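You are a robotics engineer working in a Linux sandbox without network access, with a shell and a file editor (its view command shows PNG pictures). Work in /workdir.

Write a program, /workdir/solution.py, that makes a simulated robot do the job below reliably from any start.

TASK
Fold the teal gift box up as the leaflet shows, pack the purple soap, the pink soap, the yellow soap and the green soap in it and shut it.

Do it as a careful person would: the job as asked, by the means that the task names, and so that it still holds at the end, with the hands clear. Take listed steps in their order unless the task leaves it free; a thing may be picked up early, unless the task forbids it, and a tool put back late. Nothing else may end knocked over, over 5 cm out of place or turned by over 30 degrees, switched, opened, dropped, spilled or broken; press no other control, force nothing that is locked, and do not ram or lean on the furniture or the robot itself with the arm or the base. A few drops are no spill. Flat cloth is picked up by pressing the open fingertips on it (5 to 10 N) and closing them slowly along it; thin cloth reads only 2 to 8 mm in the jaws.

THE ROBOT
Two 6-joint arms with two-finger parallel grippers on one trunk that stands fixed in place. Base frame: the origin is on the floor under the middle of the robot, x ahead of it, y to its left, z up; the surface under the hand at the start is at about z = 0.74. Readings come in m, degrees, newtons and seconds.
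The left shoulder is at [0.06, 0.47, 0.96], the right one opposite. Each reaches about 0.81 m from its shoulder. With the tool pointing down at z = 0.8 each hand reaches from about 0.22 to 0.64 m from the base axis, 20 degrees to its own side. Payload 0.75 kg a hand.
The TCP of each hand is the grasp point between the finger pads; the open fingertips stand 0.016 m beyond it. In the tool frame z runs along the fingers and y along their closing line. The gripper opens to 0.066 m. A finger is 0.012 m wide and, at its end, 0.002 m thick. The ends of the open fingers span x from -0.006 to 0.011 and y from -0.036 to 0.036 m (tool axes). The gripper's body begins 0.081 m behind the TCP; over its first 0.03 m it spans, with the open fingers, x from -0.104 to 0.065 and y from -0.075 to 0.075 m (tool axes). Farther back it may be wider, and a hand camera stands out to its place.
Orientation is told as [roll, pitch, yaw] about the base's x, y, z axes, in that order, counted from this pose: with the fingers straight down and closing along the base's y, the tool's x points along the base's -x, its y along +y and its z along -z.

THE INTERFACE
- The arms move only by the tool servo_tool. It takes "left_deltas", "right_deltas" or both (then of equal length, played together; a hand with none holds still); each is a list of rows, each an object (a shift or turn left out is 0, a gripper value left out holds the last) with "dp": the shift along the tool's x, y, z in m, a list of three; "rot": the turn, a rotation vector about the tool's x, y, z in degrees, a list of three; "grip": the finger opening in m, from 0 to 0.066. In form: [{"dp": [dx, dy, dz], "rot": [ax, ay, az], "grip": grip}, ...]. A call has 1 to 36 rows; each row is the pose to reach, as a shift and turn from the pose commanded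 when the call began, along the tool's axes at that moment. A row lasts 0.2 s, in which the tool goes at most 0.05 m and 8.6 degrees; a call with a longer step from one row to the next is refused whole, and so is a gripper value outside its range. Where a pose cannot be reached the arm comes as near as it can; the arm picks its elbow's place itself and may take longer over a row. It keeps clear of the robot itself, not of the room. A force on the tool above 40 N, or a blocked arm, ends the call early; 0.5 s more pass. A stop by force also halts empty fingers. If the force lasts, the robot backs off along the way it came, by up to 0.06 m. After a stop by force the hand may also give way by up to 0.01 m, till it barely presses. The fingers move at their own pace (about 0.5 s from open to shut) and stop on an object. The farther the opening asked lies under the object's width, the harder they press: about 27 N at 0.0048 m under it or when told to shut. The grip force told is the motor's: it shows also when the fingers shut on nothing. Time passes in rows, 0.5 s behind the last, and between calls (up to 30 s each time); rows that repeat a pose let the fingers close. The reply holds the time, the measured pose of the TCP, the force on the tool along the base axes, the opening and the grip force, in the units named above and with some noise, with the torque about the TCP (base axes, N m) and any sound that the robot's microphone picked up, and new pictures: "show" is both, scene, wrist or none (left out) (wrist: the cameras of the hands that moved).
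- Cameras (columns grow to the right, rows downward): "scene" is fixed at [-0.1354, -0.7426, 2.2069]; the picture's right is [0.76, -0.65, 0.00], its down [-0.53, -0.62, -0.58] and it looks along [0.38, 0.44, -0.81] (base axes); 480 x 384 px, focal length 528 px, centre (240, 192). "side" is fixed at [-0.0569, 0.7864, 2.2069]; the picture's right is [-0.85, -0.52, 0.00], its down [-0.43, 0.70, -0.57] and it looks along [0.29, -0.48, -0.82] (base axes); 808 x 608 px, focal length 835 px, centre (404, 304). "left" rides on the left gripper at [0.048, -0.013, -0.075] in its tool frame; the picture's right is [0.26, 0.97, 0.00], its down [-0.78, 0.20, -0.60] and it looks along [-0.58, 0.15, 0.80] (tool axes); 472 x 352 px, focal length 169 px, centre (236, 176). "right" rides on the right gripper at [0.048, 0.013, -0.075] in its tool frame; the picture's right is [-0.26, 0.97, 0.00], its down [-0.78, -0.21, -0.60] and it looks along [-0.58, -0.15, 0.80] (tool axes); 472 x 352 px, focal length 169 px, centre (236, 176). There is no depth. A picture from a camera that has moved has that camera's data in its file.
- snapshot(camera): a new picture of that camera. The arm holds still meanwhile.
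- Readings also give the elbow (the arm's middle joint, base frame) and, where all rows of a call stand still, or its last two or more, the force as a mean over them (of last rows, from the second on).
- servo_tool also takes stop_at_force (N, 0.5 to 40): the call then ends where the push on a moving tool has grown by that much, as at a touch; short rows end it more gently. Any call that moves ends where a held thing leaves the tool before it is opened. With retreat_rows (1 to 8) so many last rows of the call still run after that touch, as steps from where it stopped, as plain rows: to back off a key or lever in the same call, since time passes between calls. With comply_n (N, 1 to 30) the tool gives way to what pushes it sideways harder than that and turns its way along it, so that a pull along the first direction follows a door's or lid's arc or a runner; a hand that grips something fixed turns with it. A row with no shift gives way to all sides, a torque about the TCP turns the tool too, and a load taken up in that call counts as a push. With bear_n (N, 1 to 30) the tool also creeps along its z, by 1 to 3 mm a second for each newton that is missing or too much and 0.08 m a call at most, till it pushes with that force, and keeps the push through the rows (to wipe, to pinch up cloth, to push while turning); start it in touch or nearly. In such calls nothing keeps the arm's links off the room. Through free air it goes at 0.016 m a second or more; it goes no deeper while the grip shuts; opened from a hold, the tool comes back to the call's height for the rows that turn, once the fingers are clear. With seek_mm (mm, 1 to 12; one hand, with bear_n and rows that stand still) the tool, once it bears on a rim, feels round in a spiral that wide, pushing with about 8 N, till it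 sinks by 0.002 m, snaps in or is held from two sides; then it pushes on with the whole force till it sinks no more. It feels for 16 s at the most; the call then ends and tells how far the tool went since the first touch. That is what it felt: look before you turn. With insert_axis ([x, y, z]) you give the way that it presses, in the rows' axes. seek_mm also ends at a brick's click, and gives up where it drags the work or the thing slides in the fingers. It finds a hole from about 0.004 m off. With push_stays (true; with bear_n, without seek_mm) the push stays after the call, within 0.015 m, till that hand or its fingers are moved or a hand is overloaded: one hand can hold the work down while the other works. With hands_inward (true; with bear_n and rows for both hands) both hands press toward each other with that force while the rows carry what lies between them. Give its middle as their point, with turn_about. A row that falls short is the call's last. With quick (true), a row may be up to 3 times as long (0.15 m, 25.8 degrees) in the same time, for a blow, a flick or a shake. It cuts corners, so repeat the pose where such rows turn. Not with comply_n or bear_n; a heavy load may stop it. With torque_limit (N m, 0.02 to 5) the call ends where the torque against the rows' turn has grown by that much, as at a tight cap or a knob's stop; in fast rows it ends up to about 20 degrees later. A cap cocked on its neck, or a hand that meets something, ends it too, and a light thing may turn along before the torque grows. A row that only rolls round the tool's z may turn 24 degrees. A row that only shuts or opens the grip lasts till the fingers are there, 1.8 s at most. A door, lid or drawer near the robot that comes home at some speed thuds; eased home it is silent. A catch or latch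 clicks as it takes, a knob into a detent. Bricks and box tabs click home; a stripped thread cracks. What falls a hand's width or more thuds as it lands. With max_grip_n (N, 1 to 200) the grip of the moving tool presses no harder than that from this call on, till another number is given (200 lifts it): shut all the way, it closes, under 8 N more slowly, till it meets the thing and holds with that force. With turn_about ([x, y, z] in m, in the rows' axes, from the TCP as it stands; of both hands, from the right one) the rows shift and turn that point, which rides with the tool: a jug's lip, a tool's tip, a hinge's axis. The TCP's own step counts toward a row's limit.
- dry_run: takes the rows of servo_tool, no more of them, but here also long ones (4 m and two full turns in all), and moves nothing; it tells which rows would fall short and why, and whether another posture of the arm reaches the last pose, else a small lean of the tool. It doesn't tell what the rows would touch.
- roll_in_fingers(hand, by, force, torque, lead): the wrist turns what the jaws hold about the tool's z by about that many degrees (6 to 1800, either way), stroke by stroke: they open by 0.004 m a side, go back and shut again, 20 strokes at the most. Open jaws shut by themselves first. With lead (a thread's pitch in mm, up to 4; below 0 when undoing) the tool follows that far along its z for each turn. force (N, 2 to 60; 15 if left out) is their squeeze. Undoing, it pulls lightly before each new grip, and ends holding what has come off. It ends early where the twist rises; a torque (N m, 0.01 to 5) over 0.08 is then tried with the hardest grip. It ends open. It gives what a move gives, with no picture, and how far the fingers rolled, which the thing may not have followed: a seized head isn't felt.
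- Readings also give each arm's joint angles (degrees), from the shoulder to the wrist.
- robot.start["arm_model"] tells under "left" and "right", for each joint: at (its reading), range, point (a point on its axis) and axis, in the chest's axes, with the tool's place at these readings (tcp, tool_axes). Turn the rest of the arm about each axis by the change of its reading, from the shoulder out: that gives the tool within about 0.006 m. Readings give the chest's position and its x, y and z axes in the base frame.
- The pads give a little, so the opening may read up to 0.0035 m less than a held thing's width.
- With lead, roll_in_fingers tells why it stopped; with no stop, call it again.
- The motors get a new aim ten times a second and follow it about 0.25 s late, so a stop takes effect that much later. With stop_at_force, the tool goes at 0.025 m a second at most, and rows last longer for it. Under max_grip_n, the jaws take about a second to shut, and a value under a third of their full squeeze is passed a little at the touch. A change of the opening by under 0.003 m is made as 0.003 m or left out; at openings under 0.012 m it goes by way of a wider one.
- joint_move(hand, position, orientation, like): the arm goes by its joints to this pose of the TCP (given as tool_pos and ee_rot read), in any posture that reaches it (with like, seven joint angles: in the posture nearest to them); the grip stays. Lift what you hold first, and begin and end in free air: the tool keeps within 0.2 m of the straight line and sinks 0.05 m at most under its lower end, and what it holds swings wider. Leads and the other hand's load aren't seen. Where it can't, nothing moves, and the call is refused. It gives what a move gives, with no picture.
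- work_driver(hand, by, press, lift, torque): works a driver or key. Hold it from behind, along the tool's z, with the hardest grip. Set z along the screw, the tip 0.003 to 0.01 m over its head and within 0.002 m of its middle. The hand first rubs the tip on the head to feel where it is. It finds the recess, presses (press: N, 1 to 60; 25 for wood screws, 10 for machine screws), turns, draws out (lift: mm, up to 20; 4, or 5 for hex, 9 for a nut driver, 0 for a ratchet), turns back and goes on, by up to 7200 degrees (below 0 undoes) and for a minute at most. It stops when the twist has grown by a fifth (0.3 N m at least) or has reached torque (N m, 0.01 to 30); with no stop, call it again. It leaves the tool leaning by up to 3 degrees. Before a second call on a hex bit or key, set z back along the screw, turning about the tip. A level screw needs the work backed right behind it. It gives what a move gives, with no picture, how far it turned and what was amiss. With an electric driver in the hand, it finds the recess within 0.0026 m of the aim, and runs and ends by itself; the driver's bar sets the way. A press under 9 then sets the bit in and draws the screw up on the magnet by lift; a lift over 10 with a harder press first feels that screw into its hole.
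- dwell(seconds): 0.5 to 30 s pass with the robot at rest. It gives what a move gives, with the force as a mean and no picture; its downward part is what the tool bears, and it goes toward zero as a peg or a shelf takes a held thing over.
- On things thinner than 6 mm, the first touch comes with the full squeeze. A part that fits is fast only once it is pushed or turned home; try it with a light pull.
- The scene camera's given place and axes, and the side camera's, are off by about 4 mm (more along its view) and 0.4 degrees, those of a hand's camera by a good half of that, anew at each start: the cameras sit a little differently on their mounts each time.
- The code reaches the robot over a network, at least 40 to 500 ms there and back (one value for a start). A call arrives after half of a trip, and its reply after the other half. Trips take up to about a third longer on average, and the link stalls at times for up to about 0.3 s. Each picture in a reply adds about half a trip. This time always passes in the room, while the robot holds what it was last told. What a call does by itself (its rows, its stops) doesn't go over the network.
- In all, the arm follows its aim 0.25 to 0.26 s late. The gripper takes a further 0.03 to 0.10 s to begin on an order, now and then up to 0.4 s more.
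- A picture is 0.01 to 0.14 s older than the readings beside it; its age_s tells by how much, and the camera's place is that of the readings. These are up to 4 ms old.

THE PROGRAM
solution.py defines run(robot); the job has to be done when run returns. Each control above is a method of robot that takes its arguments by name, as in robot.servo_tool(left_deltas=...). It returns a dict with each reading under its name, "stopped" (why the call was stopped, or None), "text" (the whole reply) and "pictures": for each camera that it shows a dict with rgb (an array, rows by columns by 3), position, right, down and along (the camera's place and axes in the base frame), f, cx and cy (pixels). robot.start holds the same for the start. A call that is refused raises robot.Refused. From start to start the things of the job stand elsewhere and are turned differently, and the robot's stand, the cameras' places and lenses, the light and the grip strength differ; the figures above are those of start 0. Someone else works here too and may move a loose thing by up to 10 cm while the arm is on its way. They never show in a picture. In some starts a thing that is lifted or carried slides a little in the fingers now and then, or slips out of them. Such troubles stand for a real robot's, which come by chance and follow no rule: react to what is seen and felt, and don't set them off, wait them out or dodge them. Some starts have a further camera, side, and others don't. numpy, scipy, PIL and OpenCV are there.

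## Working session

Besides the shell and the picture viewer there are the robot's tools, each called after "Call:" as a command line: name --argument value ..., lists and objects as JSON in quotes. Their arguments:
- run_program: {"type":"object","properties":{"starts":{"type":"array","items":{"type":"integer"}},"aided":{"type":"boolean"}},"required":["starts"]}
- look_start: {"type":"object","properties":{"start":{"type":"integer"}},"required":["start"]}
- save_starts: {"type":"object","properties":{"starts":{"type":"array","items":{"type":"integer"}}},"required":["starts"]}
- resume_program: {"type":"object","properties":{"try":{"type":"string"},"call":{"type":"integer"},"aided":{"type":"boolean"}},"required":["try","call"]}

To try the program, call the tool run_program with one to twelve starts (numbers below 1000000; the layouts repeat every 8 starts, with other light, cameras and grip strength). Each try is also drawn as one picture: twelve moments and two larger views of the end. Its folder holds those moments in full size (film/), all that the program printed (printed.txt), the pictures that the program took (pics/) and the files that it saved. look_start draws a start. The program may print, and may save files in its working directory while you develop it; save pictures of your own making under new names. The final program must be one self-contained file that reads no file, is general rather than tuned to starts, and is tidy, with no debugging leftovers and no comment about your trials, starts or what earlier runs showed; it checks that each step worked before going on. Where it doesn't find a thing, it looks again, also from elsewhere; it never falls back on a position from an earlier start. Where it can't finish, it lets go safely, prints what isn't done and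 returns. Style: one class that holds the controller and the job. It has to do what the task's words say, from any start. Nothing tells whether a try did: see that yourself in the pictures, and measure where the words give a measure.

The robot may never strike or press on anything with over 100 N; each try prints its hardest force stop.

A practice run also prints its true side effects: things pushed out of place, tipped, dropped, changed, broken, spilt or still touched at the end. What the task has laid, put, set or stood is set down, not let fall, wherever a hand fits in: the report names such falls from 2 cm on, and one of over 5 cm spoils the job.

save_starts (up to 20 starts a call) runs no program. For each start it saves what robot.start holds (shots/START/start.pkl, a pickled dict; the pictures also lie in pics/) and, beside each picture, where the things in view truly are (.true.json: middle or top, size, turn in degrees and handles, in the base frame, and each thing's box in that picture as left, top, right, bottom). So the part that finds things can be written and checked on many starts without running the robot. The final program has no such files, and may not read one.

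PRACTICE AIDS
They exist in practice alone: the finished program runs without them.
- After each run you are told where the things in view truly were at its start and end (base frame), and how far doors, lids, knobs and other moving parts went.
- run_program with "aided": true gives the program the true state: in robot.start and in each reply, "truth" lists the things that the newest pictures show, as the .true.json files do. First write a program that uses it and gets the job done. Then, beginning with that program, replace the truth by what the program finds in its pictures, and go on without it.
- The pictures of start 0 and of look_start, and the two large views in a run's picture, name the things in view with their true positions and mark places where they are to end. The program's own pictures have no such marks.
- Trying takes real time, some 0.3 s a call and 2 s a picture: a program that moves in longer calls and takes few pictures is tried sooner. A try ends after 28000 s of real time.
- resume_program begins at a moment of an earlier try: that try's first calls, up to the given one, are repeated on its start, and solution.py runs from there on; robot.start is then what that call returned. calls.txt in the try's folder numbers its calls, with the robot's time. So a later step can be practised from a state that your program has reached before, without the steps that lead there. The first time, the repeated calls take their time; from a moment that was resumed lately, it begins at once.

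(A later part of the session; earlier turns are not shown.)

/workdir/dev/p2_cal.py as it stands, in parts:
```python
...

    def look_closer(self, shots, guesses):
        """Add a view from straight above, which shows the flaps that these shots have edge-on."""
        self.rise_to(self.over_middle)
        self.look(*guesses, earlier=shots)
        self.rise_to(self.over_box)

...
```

Call:
run_program --starts '[17,18,19,20,21,22,23,24]' --aided true

```text
start 17: the program ran to its end; ended at 1279 s after 540 calls; force stops 0; side effects: none; picture: runs/082_start17/film.png
truly, at the start (base frame, m): teal gift box middle [0.38, 0.002, 0.741], turned -94.0 degrees; purple soap middle [0.305, 0.281, 0.749], turned -85.0 degrees; teal gift box inside top [0.382, 0.001, 0.743], turned -94.0 degrees; pink soap middle [0.574, 0.206, 0.749], turned -94.0 degrees; yellow soap middle [0.306, -0.218, 0.749], turned -99.0 degrees; green soap middle [0.549, -0.213, 0.749], turned -49.0 degrees; teal gift box left front ear middle [0.309, 0.139, 0.741], turned to 0.0 degrees (shut 90.0, open 0.0); teal gift box left side middle [0.39, 0.133, 0.741], turned to 0.0 degrees (shut 90.0, open 0.0); teal gift box front wall middle [0.301, 0.007, 0.741], turned to -0.0 degrees (shut 90.0, open 0.0); teal gift box left back ear middle [0.469, 0.127, 0.741], turned to 0.0 degrees (shut 90.0, open 0.0); teal gift box wall top middle [0.277, 0.009, 0.741], turned to -0.0 degrees (shut 90.0, open 0.0); teal gift box inner wall middle [0.254, 0.011, 0.741], turned to -0.0 degrees (shut 90.0, open 0.0); teal gift box right front ear middle [0.29, -0.124, 0.741], turned to 0.0 degrees (shut 90.0, open 0.0); teal gift box right side middle [0.371, -0.13, 0.741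], turned to 0.0 degrees (shut 90.0, open 0.0); teal gift box back wall middle [0.46, -0.004, 0.741], turned to -0.0 degrees (shut 90.0, open 0.0); teal gift box right back ear middle [0.45, -0.136, 0.741], turned to 0.0 degrees (shut 90.0, open 0.0)
truly, at the end (base frame, m): teal gift box middle [0.37, 0.046, 0.741], turned -180.0 degrees; purple soap middle [0.445, 0.04, 0.752], turned -180.0 degrees; teal gift box inside top [0.37, 0.044, 0.743], turned -180.0 degrees; pink soap middle [0.396, 0.041, 0.752], turned -180.0 degrees; teal gift box wall top middle [0.369, 0.102, 0.783], turned to 82.7 degrees (shut 90.0, open 0.0); teal gift box front wall middle [0.369, 0.105, 0.762], turned to 89.3 degrees (shut 90.0, open 0.0); teal gift box inner wall middle [0.369, 0.098, 0.763], turned to 96.2 degrees (shut 90.0, open 0.0); teal gift box lid flap middle [0.369, 0.094, 0.76], turned to 84.0 degrees (shut 90.0, open 0.0); teal gift box left front ear middle [0.455, 0.103, 0.762], turned to 89.5 degrees (shut 90.0, open 0.0); teal gift box lid middle [0.37, 0.039, 0.779], turned to 95.6 degrees (shut 90.0, open 0.0); teal gift box right front ear middle [0.283, 0.101, 0.762], turned to 89.5 degrees (shut 90.0, open 0.0); teal gift box left lid wing middle [0.474, 0.042, 0.764], turned to 98.8 degrees (shut 90.0, open 0.0); teal gift box left side middle [0.481, 0.047, 0.762], turned to 89.8 degrees (shut 90.0, open 0.0); teal gift box back wall middle [0.37, -0.014, 0.762], turned to 87.9 degrees (shut 90.0, open 0.0); teal gift box right lid wing middle [0.265, 0.04, 0.764], turned to 100.3 degrees (shut 90.0, open 0.0); teal gift box right side middle [0.258, 0.045, 0.762], turned to 89.7 degrees (shut 90.0, open 0.0)
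truly, parts that move: teal gift box left front ear turns from 90 (shut) to 0 (open) degrees: 0 at the start, 0 to 143.2 on the way, 89.5 at the end; teal gift box left side turns from 90 (shut) to 0 (open) degrees: 0 at the start, 0 to 130.1 on the way, 89.8 at the end; teal gift box front wall turns from 90 (shut) to 0 (open) degrees: -0 at the start, -5.2 to 92.4 on the way, 89.3 at the end; teal gift box left back ear turns from 90 (shut) to 0 (open) degrees: 0 at the start, 0 to 143.9 on the way, 90.6 at the end; teal gift box wall top turns from 90 (shut) to 0 (open) degrees: -0 at the start, -3.6 to 94.1 on the way, 82.7 at the end; teal gift box inner wall turns from 90 (shut) to 0 (open) degrees: -0 at the start, -6.9 to 123.4 on the way, 96.2 at the end; teal gift box right front ear turns from 90 (shut) to 0 (open) degrees: 0 at the start, 0 to 143.7 on the way, 89.5 at the end; teal gift box right side turns from 90 (shut) to 0 (open) degrees: 0 at the start, 0 to 132 on the way, 89.7 at the end
pack soap: the left hand holds 0.0 mm
pack soap: the left hand holds 0.0 mm
SUMMARY done 9 calls 540 back=88 front=89 inner=96 lbe=91 lfe=90 ls=90 lw=99 lid=96 rbe=89 rfe=90 rs=90 rw=100 top=83 tuck=84

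start 18: the program ran to its end; ended at 1383 s after 501 calls; force stops 0; side effects: none; picture: runs/082_start18/film.png
truly, at the start (base frame, m): teal gift box middle [0.395, 0.04, 0.741], turned -89.0 degrees; purple soap middle [0.426, 0.257, 0.749], turned -124.0 degrees; teal gift box inside top [0.397, 0.04, 0.743], turned -89.0 degrees; pink soap middle [0.587, 0.273, 0.749], turned -65.0 degrees; yellow soap middle [0.304, -0.189, 0.749], turned -130.0 degrees; green soap middle [0.476, -0.22, 0.749], turned -68.0 degrees; teal gift box left front ear middle [0.311, 0.17, 0.741], turned to 0.0 degrees (shut 90.0, open 0.0); teal gift box left side middle [0.392, 0.172, 0.741], turned to 0.0 degrees (shut 90.0, open 0.0); teal gift box right front ear middle [0.317, -0.094, 0.741], turned to 0.0 degrees (shut 90.0, open 0.0); teal gift box front wall middle [0.316, 0.038, 0.741], turned to -0.0 degrees (shut 90.0, open 0.0); teal gift box wall top middle [0.292, 0.037, 0.741], turned to -0.0 degrees (shut 90.0, open 0.0); teal gift box inner wall middle [0.268, 0.037, 0.741], turned to -0.0 degrees (shut 90.0, open 0.0); teal gift box left back ear middle [0.471, 0.173, 0.741], turned to 0.0 degrees (shut 90.0, open 0.0); teal gift box right side middle [0.399, -0.093, 0.741], turned to 0.0 degrees (shut 90.0, open 0.0); teal gift box back wall middle [0.475, 0.041, 0.741], turned to -0.0 degrees (shut 90.0, open 0.0); teal gift box right back ear middle [0.478, -0.09, 0.741], turned to 0.0 degrees (shut 90.0, open 0.0)
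truly, at the end (base frame, m): teal gift box middle [0.364, 0.071, 0.741], turned -180.0 degrees; purple soap middle [0.437, 0.073, 0.752], turned -178.0 degrees; teal gift box inside top [0.364, 0.07, 0.743], turned -180.0 degrees; pink soap middle [0.39, 0.067, 0.752], turned -179.0 degrees; yellow soap middle [0.291, 0.072, 0.752], turned -179.0 degrees; green soap middle [0.34, 0.072, 0.752], turned -179.0 degrees; teal gift box wall top middle [0.364, 0.127, 0.783], turned to 82.0 degrees (shut 90.0, open 0.0); teal gift box front wall middle [0.364, 0.131, 0.762], turned to 89.3 degrees (shut 90.0, open 0.0); teal gift box inner wall middle [0.364, 0.123, 0.763], turned to 96.9 degrees (shut 90.0, open 0.0); teal gift box lid flap middle [0.364, 0.119, 0.761], turned to 84.0 degrees (shut 90.0, open 0.0); teal gift box lid middle [0.364, 0.064, 0.78], turned to 95.5 degrees (shut 90.0, open 0.0); teal gift box left front ear middle [0.45, 0.127, 0.762], turned to 89.5 degrees (shut 90.0, open 0.0); teal gift box right front ear middle [0.278, 0.127, 0.762], turned to 89.5 degrees (shut 90.0, open 0.0); teal gift box left lid wing middle [0.468, 0.066, 0.765], turned to 100.9 degrees (shut 90.0, open 0.0); teal gift box left side middle [0.476, 0.071, 0.762], turned to 89.6 degrees (shut 90.0, open 0.0); teal gift box right lid wing middle [0.26, 0.066, 0.765], turned to 99.6 degrees (shut 90.0, open 0.0)
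truly, parts that move: teal gift box left front ear turns from 90 (shut) to 0 (open) degrees: 0 at the start, 0 to 143.6 on the way, 89.5 at the end; teal gift box left side turns from 90 (shut) to 0 (open) degrees: 0 at the start, 0 to 129.7 on the way, 89.6 at the end; teal gift box right front ear turns from 90 (shut) to 0 (open) degrees: 0 at the start, -0.3 to 142.6 on the way, 89.5 at the end; teal gift box front wall turns from 90 (shut) to 0 (open) degrees: -0 at the start, -3.3 to 92.3 on the way, 89.3 at the end; teal gift box wall top turns from 90 (shut) to 0 (open) degrees: -0 at the start, -3.2 to 94 on the way, 82 at the end; teal gift box inner wall turns from 90 (shut) to 0 (open) degrees: -0 at the start, -6.2 to 122.5 on the way, 96.9 at the end; teal gift box left back ear turns from 90 (shut) to 0 (open) degrees: 0 at the start, -0.1 to 143 on the way, 89.4 at the end; teal gift box right side turns from 90 (shut) to 0 (open) degrees: 0 at the start, -0.1 to 132.6 on the way, 88.6 at the end
SUMMARY done 9 calls 501 back=87 front=89 inner=97 lbe=89 lfe=90 ls=90 lw=101 lid=96 rbe=90 rfe=90 rs=89 rw=100 top=82 tuck=84

start 19: the program ran to its end; ended at 1158 s after 493 calls; force stops 0; side effects: none; picture: runs/082_start19/film.png
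truly, at the start (base frame, m): teal gift box middle [0.385, -0.019, 0.741], turned -95.0 degrees; purple soap middle [0.331, 0.287, 0.749], turned -66.0 degrees; teal gift box inside top [0.387, -0.019, 0.743], turned -95.0 degrees; pink soap middle [0.508, 0.283, 0.749], turned -134.0 degrees; yellow soap middle [0.298, -0.246, 0.749], turned -104.0 degrees; green soap middle [0.415, -0.236, 0.749], turned -58.0 degrees; teal gift box right side middle [0.373, -0.15, 0.741], turned to 0.0 degrees (shut 90.0, open 0.0); teal gift box right back ear middle [0.451, -0.157, 0.741], turned to 0.0 degrees (shut 90.0, open 0.0); teal gift box right front ear middle [0.292, -0.143, 0.741], turned to 0.0 degrees (shut 90.0, open 0.0); teal gift box right lid wing middle [0.529, -0.155, 0.741], turned to 0.0 degrees (shut 90.0, open 0.0); teal gift box back wall middle [0.464, -0.026, 0.741], turned to -0.0 degrees (shut 90.0, open 0.0); teal gift box front wall middle [0.305, -0.011, 0.741], turned to -0.0 degrees (shut 90.0, open 0.0); teal gift box wall top middle [0.282, -0.009, 0.741], turned to -0.0 degrees (shut 90.0, open 0.0); teal gift box left front ear middle [0.316, 0.12, 0.741], turned to 0.0 degrees (shut 90.0, open 0.0); teal gift box inner wall middle [0.258, -0.007, 0.741], turned to -0.0 degrees (shut 90.0, open 0.0); teal gift box left side middle [0.397, 0.113, 0.741], turned to 0.0 degrees (shut 90.0, open 0.0)
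truly, at the end (base frame, m): teal gift box middle [0.37, 0.047, 0.741], turned -178.0 degrees; purple soap middle [0.445, 0.046, 0.752], turned -178.0 degrees; teal gift box inside top [0.37, 0.045, 0.743], turned -178.0 degrees; pink soap middle [0.396, 0.044, 0.752], turned -178.0 degrees; yellow soap middle [0.298, 0.044, 0.752], turned -178.0 degrees; green soap middle [0.347, 0.045, 0.752], turned -177.0 degrees; teal gift box wall top middle [0.369, 0.103, 0.783], turned to 83.7 degrees (shut 90.0, open 0.0); teal gift box front wall middle [0.369, 0.106, 0.762], turned to 89.3 degrees (shut 90.0, open 0.0); teal gift box lid flap middle [0.369, 0.095, 0.765], turned to 85.9 degrees (shut 90.0, open 0.0); teal gift box inner wall middle [0.369, 0.099, 0.763], turned to 95.2 degrees (shut 90.0, open 0.0); teal gift box left front ear middle [0.455, 0.105, 0.762], turned to 89.5 degrees (shut 90.0, open 0.0); teal gift box lid middle [0.37, 0.04, 0.782], turned to 93.5 degrees (shut 90.0, open 0.0); teal gift box right front ear middle [0.283, 0.101, 0.762], turned to 89.5 degrees (shut 90.0, open 0.0); teal gift box left lid wing middle [0.475, 0.045, 0.767], turned to 97.5 degrees (shut 90.0, open 0.0); teal gift box left side middle [0.482, 0.05, 0.762], turned to 89.7 degrees (shut 90.0, open 0.0); teal gift box back wall middle [0.372, -0.013, 0.762], turned to 87.0 degrees (shut 90.0, open 0.0)
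truly, parts that move: teal gift box right side turns from 90 (shut) to 0 (open) degrees: 0 at the start, 0 to 131.1 on the way, 89.6 at the end; teal gift box right back ear turns from 90 (shut) to 0 (open) degrees: 0 at the start, -0.2 to 144.2 on the way, 89.5 at the end; teal gift box right front ear turns from 90 (shut) to 0 (open) degrees: 0 at the start, 0 to 143.3 on the way, 89.5 at the end; teal gift box right lid wing turns from 90 (shut) to 0 (open) degrees: 0 at the start, 0 to 166.3 on the way, 99.5 at the end; teal gift box back wall turns from 90 (shut) to 0 (open) degrees: -0 at the start, -0.8 to 90.7 on the way, 87 at the end; teal gift box front wall turns from 90 (shut) to 0 (open) degrees: -0 at the start, -3.5 to 92.5 on the way, 89.3 at the end; teal gift box wall top turns from 90 (shut) to 0 (open) degrees: -0 at the start, -2.8 to 94 on the way, 83.7 at the end; teal gift box left front ear turns from 90 (shut) to 0 (open) degrees: 0 at the start, -0.2 to 142 on the way, 89.5 at the end
SUMMARY done 9 calls 493 back=87 front=89 inner=95 lbe=92 lfe=90 ls=90 lw=98 lid=94 rbe=90 rfe=90 rs=90 rw=100 top=84 tuck=86

start 20: the program ran to its end; ended at 1209 s after 491 calls; force stops 0; side effects: none; picture: runs/082_start20/film.png
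truly, at the start (base frame, m): teal gift box middle [0.387, 0.028, 0.741], turned -59.0 degrees; purple soap middle [0.434, 0.323, 0.749], turned -83.0 degrees; teal gift box inside top [0.388, 0.029, 0.743], turned -59.0 degrees; pink soap middle [0.551, 0.316, 0.749], turned -103.0 degrees; yellow soap middle [0.508, -0.168, 0.749], turned -112.0 degrees; green soap middle [0.603, -0.264, 0.749], turned -54.0 degrees; teal gift box right front ear middle [0.386, -0.127, 0.741], turned to 0.0 degrees (shut 90.0, open 0.0); teal gift box left back ear middle [0.385, 0.182, 0.741], turned to 0.0 degrees (shut 90.0, open 0.0); teal gift box wall top middle [0.298, -0.026, 0.741], turned to -0.0 degrees (shut 90.0, open 0.0); teal gift box inner wall middle [0.278, -0.038, 0.741], turned to -0.0 degrees (shut 90.0, open 0.0); teal gift box front wall middle [0.319, -0.014, 0.741], turned to -0.0 degrees (shut 90.0, open 0.0); teal gift box left side middle [0.318, 0.141, 0.741], turned to 0.0 degrees (shut 90.0, open 0.0); teal gift box right side middle [0.456, -0.085, 0.741], turned to 0.0 degrees (shut 90.0, open 0.0); teal gift box left lid wing middle [0.457, 0.214, 0.741], turned to 0.0 degrees (shut 90.0, open 0.0); teal gift box back wall middle [0.455, 0.07, 0.741], turned to -0.0 degrees (shut 90.0, open 0.0); teal gift box left front ear middle [0.249, 0.098, 0.741], turned to -0.0 degrees (shut 90.0, open 0.0)
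truly, at the end (base frame, m): teal gift box middle [0.378, 0.067, 0.741], turned -178.0 degrees; purple soap middle [0.452, 0.067, 0.752], turned -178.0 degrees; teal gift box inside top [0.378, 0.065, 0.743], turned -178.0 degrees; pink soap middle [0.403, 0.065, 0.752], turned -177.0 degrees; yellow soap middle [0.304, 0.067, 0.752], turned -177.0 degrees; green soap middle [0.353, 0.069, 0.752], turned -177.0 degrees; teal gift box wall top middle [0.376, 0.123, 0.783], turned to 82.2 degrees (shut 90.0, open 0.0); teal gift box front wall middle [0.375, 0.126, 0.762], turned to 89.3 degrees (shut 90.0, open 0.0); teal gift box inner wall middle [0.376, 0.119, 0.763], turned to 96.7 degrees (shut 90.0, open 0.0); teal gift box lid flap middle [0.376, 0.115, 0.76], turned to 83.4 degrees (shut 90.0, open 0.0); teal gift box lid middle [0.378, 0.06, 0.779], turned to 96.1 degrees (shut 90.0, open 0.0); teal gift box left front ear middle [0.461, 0.126, 0.762], turned to 89.5 degrees (shut 90.0, open 0.0); teal gift box right front ear middle [0.29, 0.119, 0.762], turned to 89.5 degrees (shut 90.0, open 0.0); teal gift box left lid wing middle [0.483, 0.066, 0.764], turned to 99.4 degrees (shut 90.0, open 0.0); teal gift box left side middle [0.489, 0.071, 0.762], turned to 89.8 degrees (shut 90.0, open 0.0); teal gift box right lid wing middle [0.273, 0.057, 0.764], turned to 95.5 degrees (shut 90.0, open 0.0)
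truly, parts that move: teal gift box right front ear turns from 90 (shut) to 0 (open) degrees: 0 at the start, 0 to 144.5 on the way, 89.5 at the end; teal gift box left back ear turns from 90 (shut) to 0 (open) degrees: 0 at the start, 0 to 143.7 on the way, 89.9 at the end; teal gift box wall top turns from 90 (shut) to 0 (open) degrees: -0 at the start, -2.8 to 94 on the way, 82.2 at the end; teal gift box inner wall turns from 90 (shut) to 0 (open) degrees: -0 at the start, -4.2 to 121.4 on the way, 96.7 at the end; teal gift box front wall turns from 90 (shut) to 0 (open) degrees: -0 at the start, -3.1 to 92.2 on the way, 89.3 at the end; teal gift box left side turns from 90 (shut) to 0 (open) degrees: 0 at the start, -0.1 to 131.7 on the way, 89.8 at the end; teal gift box right side turns from 90 (shut) to 0 (open) degrees: 0 at the start, -0.1 to 133.6 on the way, 88.7 at the end; teal gift box left lid wing turns from 90 (shut) to 0 (open) degrees: 0 at the start, 0 to 167.6 on the way, 99.4 at the end
SUMMARY done 9 calls 491 back=88 front=89 inner=97 lbe=90 lfe=90 ls=90 lw=99 lid=96 rbe=90 rfe=90 rs=89 rw=96 top=82 tuck=83

start 21: the program ran to its end; ended at 1291 s after 537 calls; force stops 0; side effects: none; picture: runs/082_start21/film.png
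truly, at the start (base frame, m): teal gift box middle [0.403, 0.03, 0.741], turned -87.0 degrees; purple soap middle [0.4, 0.305, 0.749], turned -98.0 degrees; teal gift box inside top [0.404, 0.03, 0.743], turned -87.0 degrees; pink soap middle [0.583, 0.272, 0.749], turned -66.0 degrees; yellow soap middle [0.308, -0.215, 0.749], turned -73.0 degrees; green soap middle [0.587, -0.198, 0.749], turned -85.0 degrees; teal gift box right front ear middle [0.329, -0.107, 0.741], turned to 0.0 degrees (shut 90.0, open 0.0); teal gift box right side middle [0.41, -0.102, 0.741], turned to 0.0 degrees (shut 90.0, open 0.0); teal gift box left front ear middle [0.314, 0.157, 0.741], turned to 0.0 degrees (shut 90.0, open 0.0); teal gift box left side middle [0.395, 0.162, 0.741], turned to 0.0 degrees (shut 90.0, open 0.0); teal gift box right back ear middle [0.489, -0.097, 0.741], turned to 0.0 degrees (shut 90.0, open 0.0); teal gift box front wall middle [0.323, 0.025, 0.741], turned to -0.0 degrees (shut 90.0, open 0.0); teal gift box wall top middle [0.299, 0.024, 0.741], turned to -0.0 degrees (shut 90.0, open 0.0); teal gift box inner wall middle [0.276, 0.023, 0.741], turned to -0.0 degrees (shut 90.0, open 0.0); teal gift box left back ear middle [0.474, 0.166, 0.741], turned to 0.0 degrees (shut 90.0, open 0.0); teal gift box back wall middle [0.482, 0.034, 0.741], turned to -0.0 degrees (shut 90.0, open 0.0)
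truly, at the end (base frame, m): teal gift box middle [0.363, 0.044, 0.741], turned -179.0 degrees; purple soap middle [0.434, 0.043, 0.752], turned -180.0 degrees; teal gift box inside top [0.363, 0.042, 0.743], turned -179.0 degrees; pink soap middle [0.387, 0.04, 0.752], turned 180.0 degrees; yellow soap middle [0.287, 0.048, 0.752], turned -176.0 degrees; green soap middle [0.336, 0.045, 0.752], turned -178.0 degrees; teal gift box wall top middle [0.362, 0.1, 0.783], turned to 82.0 degrees (shut 90.0, open 0.0); teal gift box front wall middle [0.362, 0.103, 0.762], turned to 89.3 degrees (shut 90.0, open 0.0); teal gift box inner wall middle [0.362, 0.096, 0.763], turned to 96.9 degrees (shut 90.0, open 0.0); teal gift box lid flap middle [0.362, 0.092, 0.762], turned to 84.4 degrees (shut 90.0, open 0.0); teal gift box lid middle [0.363, 0.037, 0.78], turned to 95.0 degrees (shut 90.0, open 0.0); teal gift box right front ear middle [0.276, 0.099, 0.762], turned to 89.5 degrees (shut 90.0, open 0.0); teal gift box back wall middle [0.364, -0.016, 0.762], turned to 87.1 degrees (shut 90.0, open 0.0); teal gift box left lid wing middle [0.468, 0.04, 0.766], turned to 96.9 degrees (shut 90.0, open 0.0); teal gift box left side middle [0.475, 0.046, 0.762], turned to 89.5 degrees (shut 90.0, open 0.0); teal gift box left back ear middle [0.452, -0.011, 0.762], turned to 89.3 degrees (shut 90.0, open 0.0)
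truly, parts that move: teal gift box right front ear turns from 90 (shut) to 0 (open) degrees: 0 at the start, 0 to 143.3 on the way, 89.5 at the end; teal gift box right side turns from 90 (shut) to 0 (open) degrees: 0 at the start, 0 to 128.7 on the way, 89.1 at the end; teal gift box left front ear turns from 90 (shut) to 0 (open) degrees: 0 at the start, 0 to 142.4 on the way, 89.5 at the end; teal gift box left side turns from 90 (shut) to 0 (open) degrees: 0 at the start, 0 to 133.1 on the way, 89.5 at the end; teal gift box right back ear turns from 90 (shut) to 0 (open) degrees: 0 at the start, -0.2 to 144.7 on the way, 89.3 at the end; teal gift box front wall turns from 90 (shut) to 0 (open) degrees: -0 at the start, -4.9 to 91.9 on the way, 89.3 at the end; teal gift box wall top turns from 90 (shut) to 0 (open) degrees: -0 at the start, -3.6 to 93.9 on the way, 82 at the end; teal gift box inner wall turns from 90 (shut) to 0 (open) degrees: -0 at the start, -6.8 to 117.2 on the way, 96.9 at the end
SUMMARY done 9 calls 537 back=87 front=89 inner=97 lbe=89 lfe=90 ls=90 lw=97 lid=95 rbe=89 rfe=90 rs=89 rw=99 top=82 tuck=84

start 22: the program ran to its end; ended at 1244 s after 530 calls; force stops 0; side effects: none; picture: runs/082_start22/film.png
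truly, at the start (base frame, m): teal gift box middle [0.401, 0.014, 0.741], turned -93.0 degrees; purple soap middle [0.382, 0.235, 0.749], turned -72.0 degrees; teal gift box inside top [0.403, 0.014, 0.743], turned -93.0 degrees; pink soap middle [0.556, 0.277, 0.749], turned -66.0 degrees; yellow soap middle [0.467, -0.233, 0.749], turned -88.0 degrees; green soap middle [0.616, -0.274, 0.749], turned -95.0 degrees; teal gift box left front ear middle [0.327, 0.15, 0.741], turned to 0.0 degrees (shut 90.0, open 0.0); teal gift box left side middle [0.409, 0.146, 0.741], turned to 0.0 degrees (shut 90.0, open 0.0); teal gift box right front ear middle [0.313, -0.113, 0.741], turned to 0.0 degrees (shut 90.0, open 0.0); teal gift box right side middle [0.394, -0.118, 0.741], turned to 0.0 degrees (shut 90.0, open 0.0); teal gift box wall top middle [0.298, 0.02, 0.741], turned to -0.0 degrees (shut 90.0, open 0.0); teal gift box front wall middle [0.322, 0.018, 0.741], turned to -0.0 degrees (shut 90.0, open 0.0); teal gift box inner wall middle [0.274, 0.021, 0.741], turned to -0.0 degrees (shut 90.0, open 0.0); teal gift box left back ear middle [0.487, 0.141, 0.741], turned to 0.0 degrees (shut 90.0, open 0.0); teal gift box right back ear middle [0.473, -0.122, 0.741], turned to 0.0 degrees (shut 90.0, open 0.0); teal gift box back wall middle [0.481, 0.009, 0.741], turned to -0.0 degrees (shut 90.0, open 0.0)
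truly, at the end (base frame, m): teal gift box middle [0.36, 0.042, 0.741], turned -178.0 degrees; purple soap middle [0.436, 0.056, 0.752], turned 180.0 degrees; teal gift box inside top [0.36, 0.04, 0.743], turned -178.0 degrees; pink soap middle [0.385, 0.045, 0.752], turned -177.0 degrees; yellow soap middle [0.283, 0.044, 0.752], turned -178.0 degrees; green soap middle [0.333, 0.041, 0.752], turned -178.0 degrees; teal gift box wall top middle [0.358, 0.098, 0.783], turned to 81.6 degrees (shut 90.0, open 0.0); teal gift box front wall middle [0.358, 0.101, 0.762], turned to 89.3 degrees (shut 90.0, open 0.0); teal gift box inner wall middle [0.358, 0.094, 0.763], turned to 97.3 degrees (shut 90.0, open 0.0); teal gift box lid flap middle [0.358, 0.09, 0.761], turned to 84.1 degrees (shut 90.0, open 0.0); teal gift box left front ear middle [0.444, 0.101, 0.762], turned to 89.5 degrees (shut 90.0, open 0.0); teal gift box lid middle [0.36, 0.035, 0.78], turned to 95.4 degrees (shut 90.0, open 0.0); teal gift box right front ear middle [0.272, 0.095, 0.762], turned to 89.5 degrees (shut 90.0, open 0.0); teal gift box left lid wing middle [0.465, 0.041, 0.765], turned to 99.2 degrees (shut 90.0, open 0.0); teal gift box left side middle [0.472, 0.046, 0.762], turned to 89.6 degrees (shut 90.0, open 0.0); teal gift box back wall middle [0.362, -0.018, 0.762], turned to 87.2 degrees (shut 90.0, open 0.0)
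truly, parts that move: teal gift box left front ear turns from 90 (shut) to 0 (open) degrees: 0 at the start, 0 to 142.6 on the way, 89.5 at the end; teal gift box left side turns from 90 (shut) to 0 (open) degrees: 0 at the start, 0 to 131.9 on the way, 89.6 at the end; teal gift box right front ear turns from 90 (shut) to 0 (open) degrees: 0 at the start, 0 to 144 on the way, 89.5 at the end; teal gift box right side turns from 90 (shut) to 0 (open) degrees: 0 at the start, 0 to 130.4 on the way, 88.6 at the end; teal gift box wall top turns from 90 (shut) to 0 (open) degrees: -0 at the start, -2.4 to 94.1 on the way, 81.6 at the end; teal gift box front wall turns from 90 (shut) to 0 (open) degrees: -0 at the start, -3.5 to 92.2 on the way, 89.3 at the end; teal gift box inner wall turns from 90 (shut) to 0 (open) degrees: -0 at the start, -5.2 to 121.2 on the way, 97.3 at the end; teal gift box left back ear turns from 90 (shut) to 0 (open) degrees: 0 at the start, 0 to 140.9 on the way, 89.8 at the end
SUMMARY done 9 calls 530 back=87 front=89 inner=97 lbe=90 lfe=90 ls=90 lw=99 lid=95 rbe=90 rfe=90 rs=89 rw=96 top=82 tuck=84

start 23: the program ran to its end; ended at 1231 s after 506 calls; force stops 0; side effects: none; picture: runs/082_start23/film.png
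truly, at the start (base frame, m): teal gift box middle [0.402, -0.002, 0.741], turned -84.0 degrees; purple soap middle [0.443, 0.202, 0.749], turned -75.0 degrees; teal gift box inside top [0.404, -0.002, 0.743], turned -84.0 degrees; pink soap middle [0.613, 0.293, 0.749], turned -123.0 degrees; yellow soap middle [0.379, -0.273, 0.749], turned -95.0 degrees; green soap middle [0.563, -0.224, 0.749], turned -65.0 degrees; teal gift box left front ear middle [0.307, 0.121, 0.741], turned to 0.0 degrees (shut 90.0, open 0.0); teal gift box left side middle [0.388, 0.13, 0.741], turned to 0.0 degrees (shut 90.0, open 0.0); teal gift box left back ear middle [0.467, 0.137, 0.741], turned to 0.0 degrees (shut 90.0, open 0.0); teal gift box front wall middle [0.323, -0.01, 0.741], turned to -0.0 degrees (shut 90.0, open 0.0); teal gift box wall top middle [0.299, -0.013, 0.741], turned to -0.0 degrees (shut 90.0, open 0.0); teal gift box inner wall middle [0.276, -0.015, 0.741], turned to -0.0 degrees (shut 90.0, open 0.0); teal gift box right front ear middle [0.335, -0.142, 0.741], turned to 0.0 degrees (shut 90.0, open 0.0); teal gift box back wall middle [0.481, 0.006, 0.741], turned to -0.0 degrees (shut 90.0, open 0.0); teal gift box right side middle [0.416, -0.133, 0.741], turned to 0.0 degrees (shut 90.0, open 0.0); teal gift box left lid wing middle [0.545, 0.136, 0.741], turned to 0.0 degrees (shut 90.0, open 0.0)
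truly, at the end (base frame, m): teal gift box middle [0.364, 0.053, 0.741], turned -175.0 degrees; purple soap middle [0.438, 0.054, 0.752], turned -176.0 degrees; teal gift box inside top [0.364, 0.052, 0.743], turned -175.0 degrees; pink soap middle [0.389, 0.055, 0.752], turned -175.0 degrees; yellow soap middle [0.29, 0.049, 0.752], turned -177.0 degrees; green soap middle [0.34, 0.048, 0.752], turned -176.0 degrees; teal gift box wall top middle [0.36, 0.109, 0.783], turned to 82.6 degrees (shut 90.0, open 0.0); teal gift box front wall middle [0.359, 0.113, 0.762], turned to 89.3 degrees (shut 90.0, open 0.0); teal gift box inner wall middle [0.36, 0.106, 0.763], turned to 96.3 degrees (shut 90.0, open 0.0); teal gift box lid flap middle [0.36, 0.101, 0.761], turned to 84.0 degrees (shut 90.0, open 0.0); teal gift box left front ear middle [0.445, 0.116, 0.762], turned to 89.5 degrees (shut 90.0, open 0.0); teal gift box lid middle [0.365, 0.046, 0.78], turned to 95.5 degrees (shut 90.0, open 0.0); teal gift box right front ear middle [0.274, 0.102, 0.762], turned to 89.5 degrees (shut 90.0, open 0.0); teal gift box left lid wing middle [0.468, 0.056, 0.765], turned to 100.5 degrees (shut 90.0, open 0.0); teal gift box left side middle [0.475, 0.062, 0.762], turned to 89.6 degrees (shut 90.0, open 0.0); teal gift box back wall middle [0.369, -0.006, 0.762], turned to 87.2 degrees (shut 90.0, open 0.0)
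truly, parts that move: teal gift box left front ear turns from 90 (shut) to 0 (open) degrees: 0 at the start, 0 to 144 on the way, 89.5 at the end; teal gift box left side turns from 90 (shut) to 0 (open) degrees: 0 at the start, -0.1 to 132.9 on the way, 89.6 at the end; teal gift box left back ear turns from 90 (shut) to 0 (open) degrees: 0 at the start, 0 to 143.5 on the way, 89.5 at the end; teal gift box front wall turns from 90 (shut) to 0 (open) degrees: -0 at the start, -7.3 to 92.2 on the way, 89.3 at the end; teal gift box wall top turns from 90 (shut) to 0 (open) degrees: -0 at the start, -4.5 to 94 on the way, 82.6 at the end; teal gift box inner wall turns from 90 (shut) to 0 (open) degrees: -0 at the start, -4.5 to 121 on the way, 96.3 at the end; teal gift box right front ear turns from 90 (shut) to 0 (open) degrees: 0 at the start, 0 to 143 on the way, 89.5 at the end; teal gift box back wall turns from 90 (shut) to 0 (open) degrees: -0 at the start, -1.9 to 90.8 on the way, 87.2 at the end
SUMMARY done 9 calls 506 back=87 front=89 inner=96 lbe=90 lfe=90 ls=90 lw=100 lid=96 rbe=90 rfe=90 rs=89 rw=101 top=83 tuck=84

start 24: the program ran to its end; ended at 1196 s after 508 calls; force stops 0; side effects: none; picture: runs/082_start24/film.png
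truly, at the start (base frame, m): teal gift box middle [0.388, -0.002, 0.741], turned -101.0 degrees; purple soap middle [0.404, 0.27, 0.749], turned -46.0 degrees; teal gift box inside top [0.389, -0.002, 0.743], turned -101.0 degrees; pink soap middle [0.604, 0.185, 0.749], turned -60.0 degrees; yellow soap middle [0.395, -0.284, 0.749], turned -68.0 degrees; green soap middle [0.506, -0.23, 0.749], turned -107.0 degrees; teal gift box left front ear middle [0.333, 0.143, 0.741], turned to 0.0 degrees (shut 90.0, open 0.0); teal gift box left side middle [0.413, 0.128, 0.741], turned to 0.0 degrees (shut 90.0, open 0.0); teal gift box left back ear middle [0.49, 0.113, 0.741], turned to 0.0 degrees (shut 90.0, open 0.0); teal gift box front wall middle [0.309, 0.013, 0.741], turned to -0.0 degrees (shut 90.0, open 0.0); teal gift box wall top middle [0.286, 0.018, 0.741], turned to -0.0 degrees (shut 90.0, open 0.0); teal gift box inner wall middle [0.263, 0.022, 0.741], turned to -0.0 degrees (shut 90.0, open 0.0); teal gift box right side middle [0.363, -0.131, 0.741], turned to 0.0 degrees (shut 90.0, open 0.0); teal gift box right front ear middle [0.283, -0.116, 0.741], turned to 0.0 degrees (shut 90.0, open 0.0); teal gift box left lid wing middle [0.565, 0.089, 0.741], turned to 0.0 degrees (shut 90.0, open 0.0); teal gift box back wall middle [0.466, -0.017, 0.741], turned to -0.0 degrees (shut 90.0, open 0.0)
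truly, at the end (base frame, m): teal gift box middle [0.367, 0.042, 0.741], turned -178.0 degrees; purple soap middle [0.442, 0.04, 0.752], turned -179.0 degrees; teal gift box inside top [0.367, 0.04, 0.743], turned -178.0 degrees; pink soap middle [0.393, 0.042, 0.752], turned -177.0 degrees; yellow soap middle [0.292, 0.036, 0.752], turned -178.0 degrees; green soap middle [0.34, 0.037, 0.752], turned -179.0 degrees; teal gift box wall top middle [0.365, 0.098, 0.783], turned to 82.6 degrees (shut 90.0, open 0.0); teal gift box front wall middle [0.365, 0.101, 0.762], turned to 89.3 degrees (shut 90.0, open 0.0); teal gift box inner wall middle [0.365, 0.094, 0.763], turned to 96.4 degrees (shut 90.0, open 0.0); teal gift box lid flap middle [0.365, 0.09, 0.764], turned to 85.3 degrees (shut 90.0, open 0.0); teal gift box left front ear middle [0.451, 0.101, 0.762], turned to 89.5 degrees (shut 90.0, open 0.0); teal gift box lid middle [0.367, 0.035, 0.781], turned to 94.2 degrees (shut 90.0, open 0.0); teal gift box left lid wing middle [0.471, 0.041, 0.767], turned to 101.1 degrees (shut 90.0, open 0.0); teal gift box left side middle [0.478, 0.046, 0.762], turned to 89.7 degrees (shut 90.0, open 0.0); teal gift box back wall middle [0.369, -0.018, 0.762], turned to 87.0 degrees (shut 90.0, open 0.0); teal gift box right lid wing middle [0.262, 0.033, 0.767], turned to 99.1 degrees (shut 90.0, open 0.0)
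truly, parts that move: teal gift box left front ear turns from 90 (shut) to 0 (open) degrees: 0 at the start, 0 to 143.1 on the way, 89.5 at the end; teal gift box left side turns from 90 (shut) to 0 (open) degrees: 0 at the start, 0 to 133.2 on the way, 89.7 at the end; teal gift box left back ear turns from 90 (shut) to 0 (open) degrees: 0 at the start, 0 to 143.8 on the way, 92.4 at the end; teal gift box front wall turns from 90 (shut) to 0 (open) degrees: -0 at the start, -2.9 to 92.2 on the way, 89.3 at the end; teal gift box wall top turns from 90 (shut) to 0 (open) degrees: -0 at the start, -3.5 to 94 on the way, 82.6 at the end; teal gift box inner wall turns from 90 (shut) to 0 (open) degrees: -0 at the start, -6.9 to 121.6 on the way, 96.4 at the end; teal gift box right side turns from 90 (shut) to 0 (open) degrees: 0 at the start, -0.1 to 131.4 on the way, 88.6 at the end; teal gift box right front ear turns from 90 (shut) to 0 (open) degrees: 0 at the start, 0 to 139.9 on the way, 89.5 at the end
SUMMARY done 9 calls 508 back=87 front=89 inner=96 lbe=92 lfe=90 ls=90 lw=101 lid=94 rbe=92 rfe=90 rs=89 rw=99 top=83 tuck=85
```

```bash
cd /workdir; for s in 17 18 19 20 21 22 23 24; do echo "== $s"; grep "loo:\|ins:" runs/082_start$s/out.txt | grep "=" | sed -E 's/^[0-9]+ (...):([a-z_]+) .*\] /\2 /; s/inspect //; s/look_closer /+/' | grep -v "fe=\(8\|9\)" | sed -E 's/ (lfe|rfe|top|inner)=[^ ]*//g' | awk '{printf "%s | ", $0} END{print ""}' | fold -w 220; done; grep -n "in box\|hold\|packed" runs/082_start17/out.txt | cut -c1-200
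```

```text
== 17
fold ls=19~1(17.6) | attempt ls=19~1(17.6) | fold rs=20~1(19.3) | attempt rs=21~1(19.3) | fold ls=71~5(76.8) | attempt ls=77~1(76.8) | fold rs=74~4(78.1) | attempt rs=77~1(78.1) | fold front=40~1(37.2) | attempt front=40
~0(37.2) | fold front=90~1(89.3) ls=91~2(89.7) rs=90~2(89.7) | attempt front=88~0(89.3) ls=89~1(89.7) rs=89~1(89.7) | fold lw=102~2(99.2) | attempt lw=101~1(99.2) | fold rw=105~2(100.8) | attempt rw=104~1(100.8) | fold t
uck=61~1(59.7) | attempt tuck=56~0(59.7) | fold back=44~0(46.1) | attempt back=44~0(46.1) | shut back=85~1(87.9) lid=92~1(95.6) tuck=96~9(84.0) | 
== 18
fold ls=20~1(18.6) | attempt ls=20~1(18.6) | fold rs=22~1(20.9) | attempt rs=23~1(20.9) | fold ls=65~6(76.7) | attempt ls=75~1(76.7) | fold rs=75~4(78.5) | attempt rs=78~1(78.5) | fold front=38~1(34.7) | attempt front=38
~1(34.7) | fold front=90~1(89.3) ls=88~2(89.7) rs=92~2(89.7) | attempt front=89~0(89.3) ls=88~1(89.7) rs=90~0(89.7) | fold lw=103~2(101.6) | attempt lw=103~1(101.6) | fold rw=105~2(100.7) | attempt rw=104~1(100.7) | fold
 tuck=53~1(65.9) | attempt tuck=65~1(65.9) | fold back=48~0(46.8) | attempt back=48~0(46.8) | shut back=87~1(87.2) lid=101~3(95.5) tuck=62~5(84.0) | 
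== 19
fold ls=21~1(19.5) | attempt ls=21~1(19.5) | fold rs=22~1(21.0) | attempt rs=22~1(21.0) | fold ls=71~4(76.2) | attempt ls=76~1(76.2) | fold rs=74~4(77.4) | attempt rs=78~1(77.4) | fold front=38~1(34.2) | attempt front=37
~1(34.2) | fold front=89~0(89.3) ls=90~2(89.7) rs=90~2(89.7) | attempt front=88~0(89.3) ls=89~0(89.7) rs=90~0(89.7) | fold lw=100~2(97.6) | attempt lw=99~2(97.6) | fold rw=103~2(99.6) | attempt rw=102~1(99.6) | fold tuck
=60~1(68.9) | attempt tuck=68~1(68.9) | fold back=47~0(47.3) | attempt back=48~0(47.2) | shut back=84~1(87.0) lid=92~1(93.5) tuck=96~9(85.9) | 
== 20
attempt ls=21~1(20.0) | fold rs=22~1(20.5) | attempt rs=22~1(20.5) | fold ls=70~6(77.8) | attempt ls=76~1(77.8) | fold rs=77~3(79.0) | attempt rs=79~1(79.0) | fold front=37~1(34.6) | attempt front=37~1(34.6) | fold front
=90~1(89.3) ls=87~2(89.7) rs=93~2(89.7) | attempt front=89~0(89.3) ls=88~0(89.7) rs=90~0(89.7) | fold lw=101~2(100.3) | attempt lw=101~1(100.3) | fold rw=101~2(96.4) | attempt rw=100~1(96.4) | fold tuck=58~1(67.4) | atte
mpt tuck=68~1(67.4) | fold back=48~0(46.4) | attempt back=47~0(46.4) | shut back=82~1(87.5) lid=94~1(96.1) tuck=96~9(83.4) | 
== 21
fold ls=19~1(18.1) | attempt ls=19~1(18.1) | fold rs=17~1(15.9) | attempt rs=17~1(15.9) | fold ls=69~5(78.8) | attempt ls=77~1(78.8) | fold rs=75~4(76.0) | attempt rs=76~1(76.0) | fold front=47~0(44.4) | attempt front=47
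~0(44.4) | fold front=90~1(89.3) ls=89~2(89.7) rs=92~2(89.7) | attempt front=90~0(89.3) ls=88~1(89.7) rs=91~0(89.7) | fold lw=100~2(97.9) | attempt lw=100~1(97.9) | fold rw=105~2(100.1) | attempt rw=104~1(100.1) | fold t
uck=57~0(67.7) | attempt tuck=71~1(67.7) | fold back=47~0(47.2) | attempt back=47~0(47.2) | shut back=36~1(81.4) lid=69~1(45.7) tuck=40~2(69.2) | shut back=87~1(87.1) lid=90~1(95.0) tuck=95~9(84.4) | 
== 22
fold ls=20~1(18.5) | attempt ls=20~1(18.5) | fold rs=18~1(16.7) | attempt rs=18~1(16.7) | fold ls=70~5(78.0) | attempt ls=77~1(78.0) | fold rs=60~1(77.0) | attempt rs=77~1(77.0) | fold front=37~1(34.5) | attempt front=37
~1(34.5) | fold front=89~1(89.3) ls=90~2(89.7) rs=92~2(89.7) | attempt front=88~0(89.3) ls=88~1(89.7) rs=90~0(89.7) | fold lw=103~2(100.2) | attempt lw=103~1(100.2) | fold rw=103~2(97.3) | attempt rw=102~1(97.3) | fold t
uck=64~1(66.9) | attempt tuck=68~1(66.9) | fold back=44~0(45.7) | attempt back=44~0(45.7) | shut back=60~1(89.0) lid=37~1(46.7) tuck=64~1(55.4) | shut back=89~1(87.2) lid=89~1(95.4) tuck=95~9(84.1) | 
== 23
fold ls=16~1(15.2) | attempt ls=16~1(15.2) | fold rs=17~1(14.6) | attempt rs=16~1(14.6) | fold ls=73~4(78.7) | attempt ls=79~1(78.7) | fold rs=74~4(76.8) | attempt rs=78~1(76.8) | fold front=38~1(34.9) | attempt front=38
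~1(34.9) | fold front=90~1(89.3) ls=91~2(89.7) rs=92~2(89.7) | attempt front=91~0(89.3) ls=89~1(89.7) rs=91~0(89.7) | fold lw=104~2(101.0) | attempt lw=103~1(101.0) | fold rw=107~2(101.6) | attempt rw=106~1(101.6) | fold
 tuck=69~3(64.2) | attempt tuck=53~0(64.2) | fold back=45~0(46.1) | attempt back=44~0(46.1) | shut back=85~1(87.2) lid=91~1(95.5) tuck=95~9(84.0) | 
== 24
attempt rs=19~1(18.5) | fold ls=70~5(78.8) | attempt ls=78~1(78.8) | fold rs=78~3(77.5) | attempt rs=78~1(77.5) | fold front=40~1(36.9) | attempt front=39~1(36.9) | fold front=90~1(89.3) ls=90~2(89.7) rs=92~2(89.7) | att
empt front=88~0(89.3) ls=88~1(89.7) rs=90~0(89.7) | fold lw=104~2(101.2) | attempt lw=103~1(101.2) | fold rw=104~2(99.2) | attempt rw=103~1(99.2) | fold tuck=62~9(67.7) | attempt tuck=68~1(67.7) | fold back=44~0(46.4) | 
attempt back=43~0(46.3) | shut back=86~1(87.0) lid=91~1(94.2) tuck=96~9(85.3) | 
158:422 packed | back=45 lbe=85 lid=0 top=84 | ([0.352, -0.003, 0.741], -2.0, 0) | err L [ 0 -1 -1] R [-2  0 -3] Ft 0.0 -0.1
161:425 in box purple [ 0.0045 -0.0021]
163:pack soap: the left hand holds 0.0 mm
166:436 in box pink [0.2472 0.1825]
170:pack soap: the left hand holds 0.0 mm
173:451 in box pink [0.2414 0.1834]
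176:463 packed |  | ([0.352, -0.002, 0.741], -2.0, 0) | err L [ 1  1 -1] R [2 2 1] Ft -0.0 -0.3
179:466 in box pink [0.0023 0.0031]
182:478 packed |  | ([0.352, -0.004, 0.741], -2.0, 0) | err L [-2  2  0] R [-1  0  0] Ft 0.0 -0.2
185:481 in box yellow [-0.0002  0.0028]
188:493 packed |  | ([0.352, -0.004, 0.741], -2.0, 0) | err L [ 0  2 -4] R [ 0  1 -3] Ft 0.0 -0.2
191:496 in box green [-0.001   0.0041]
```

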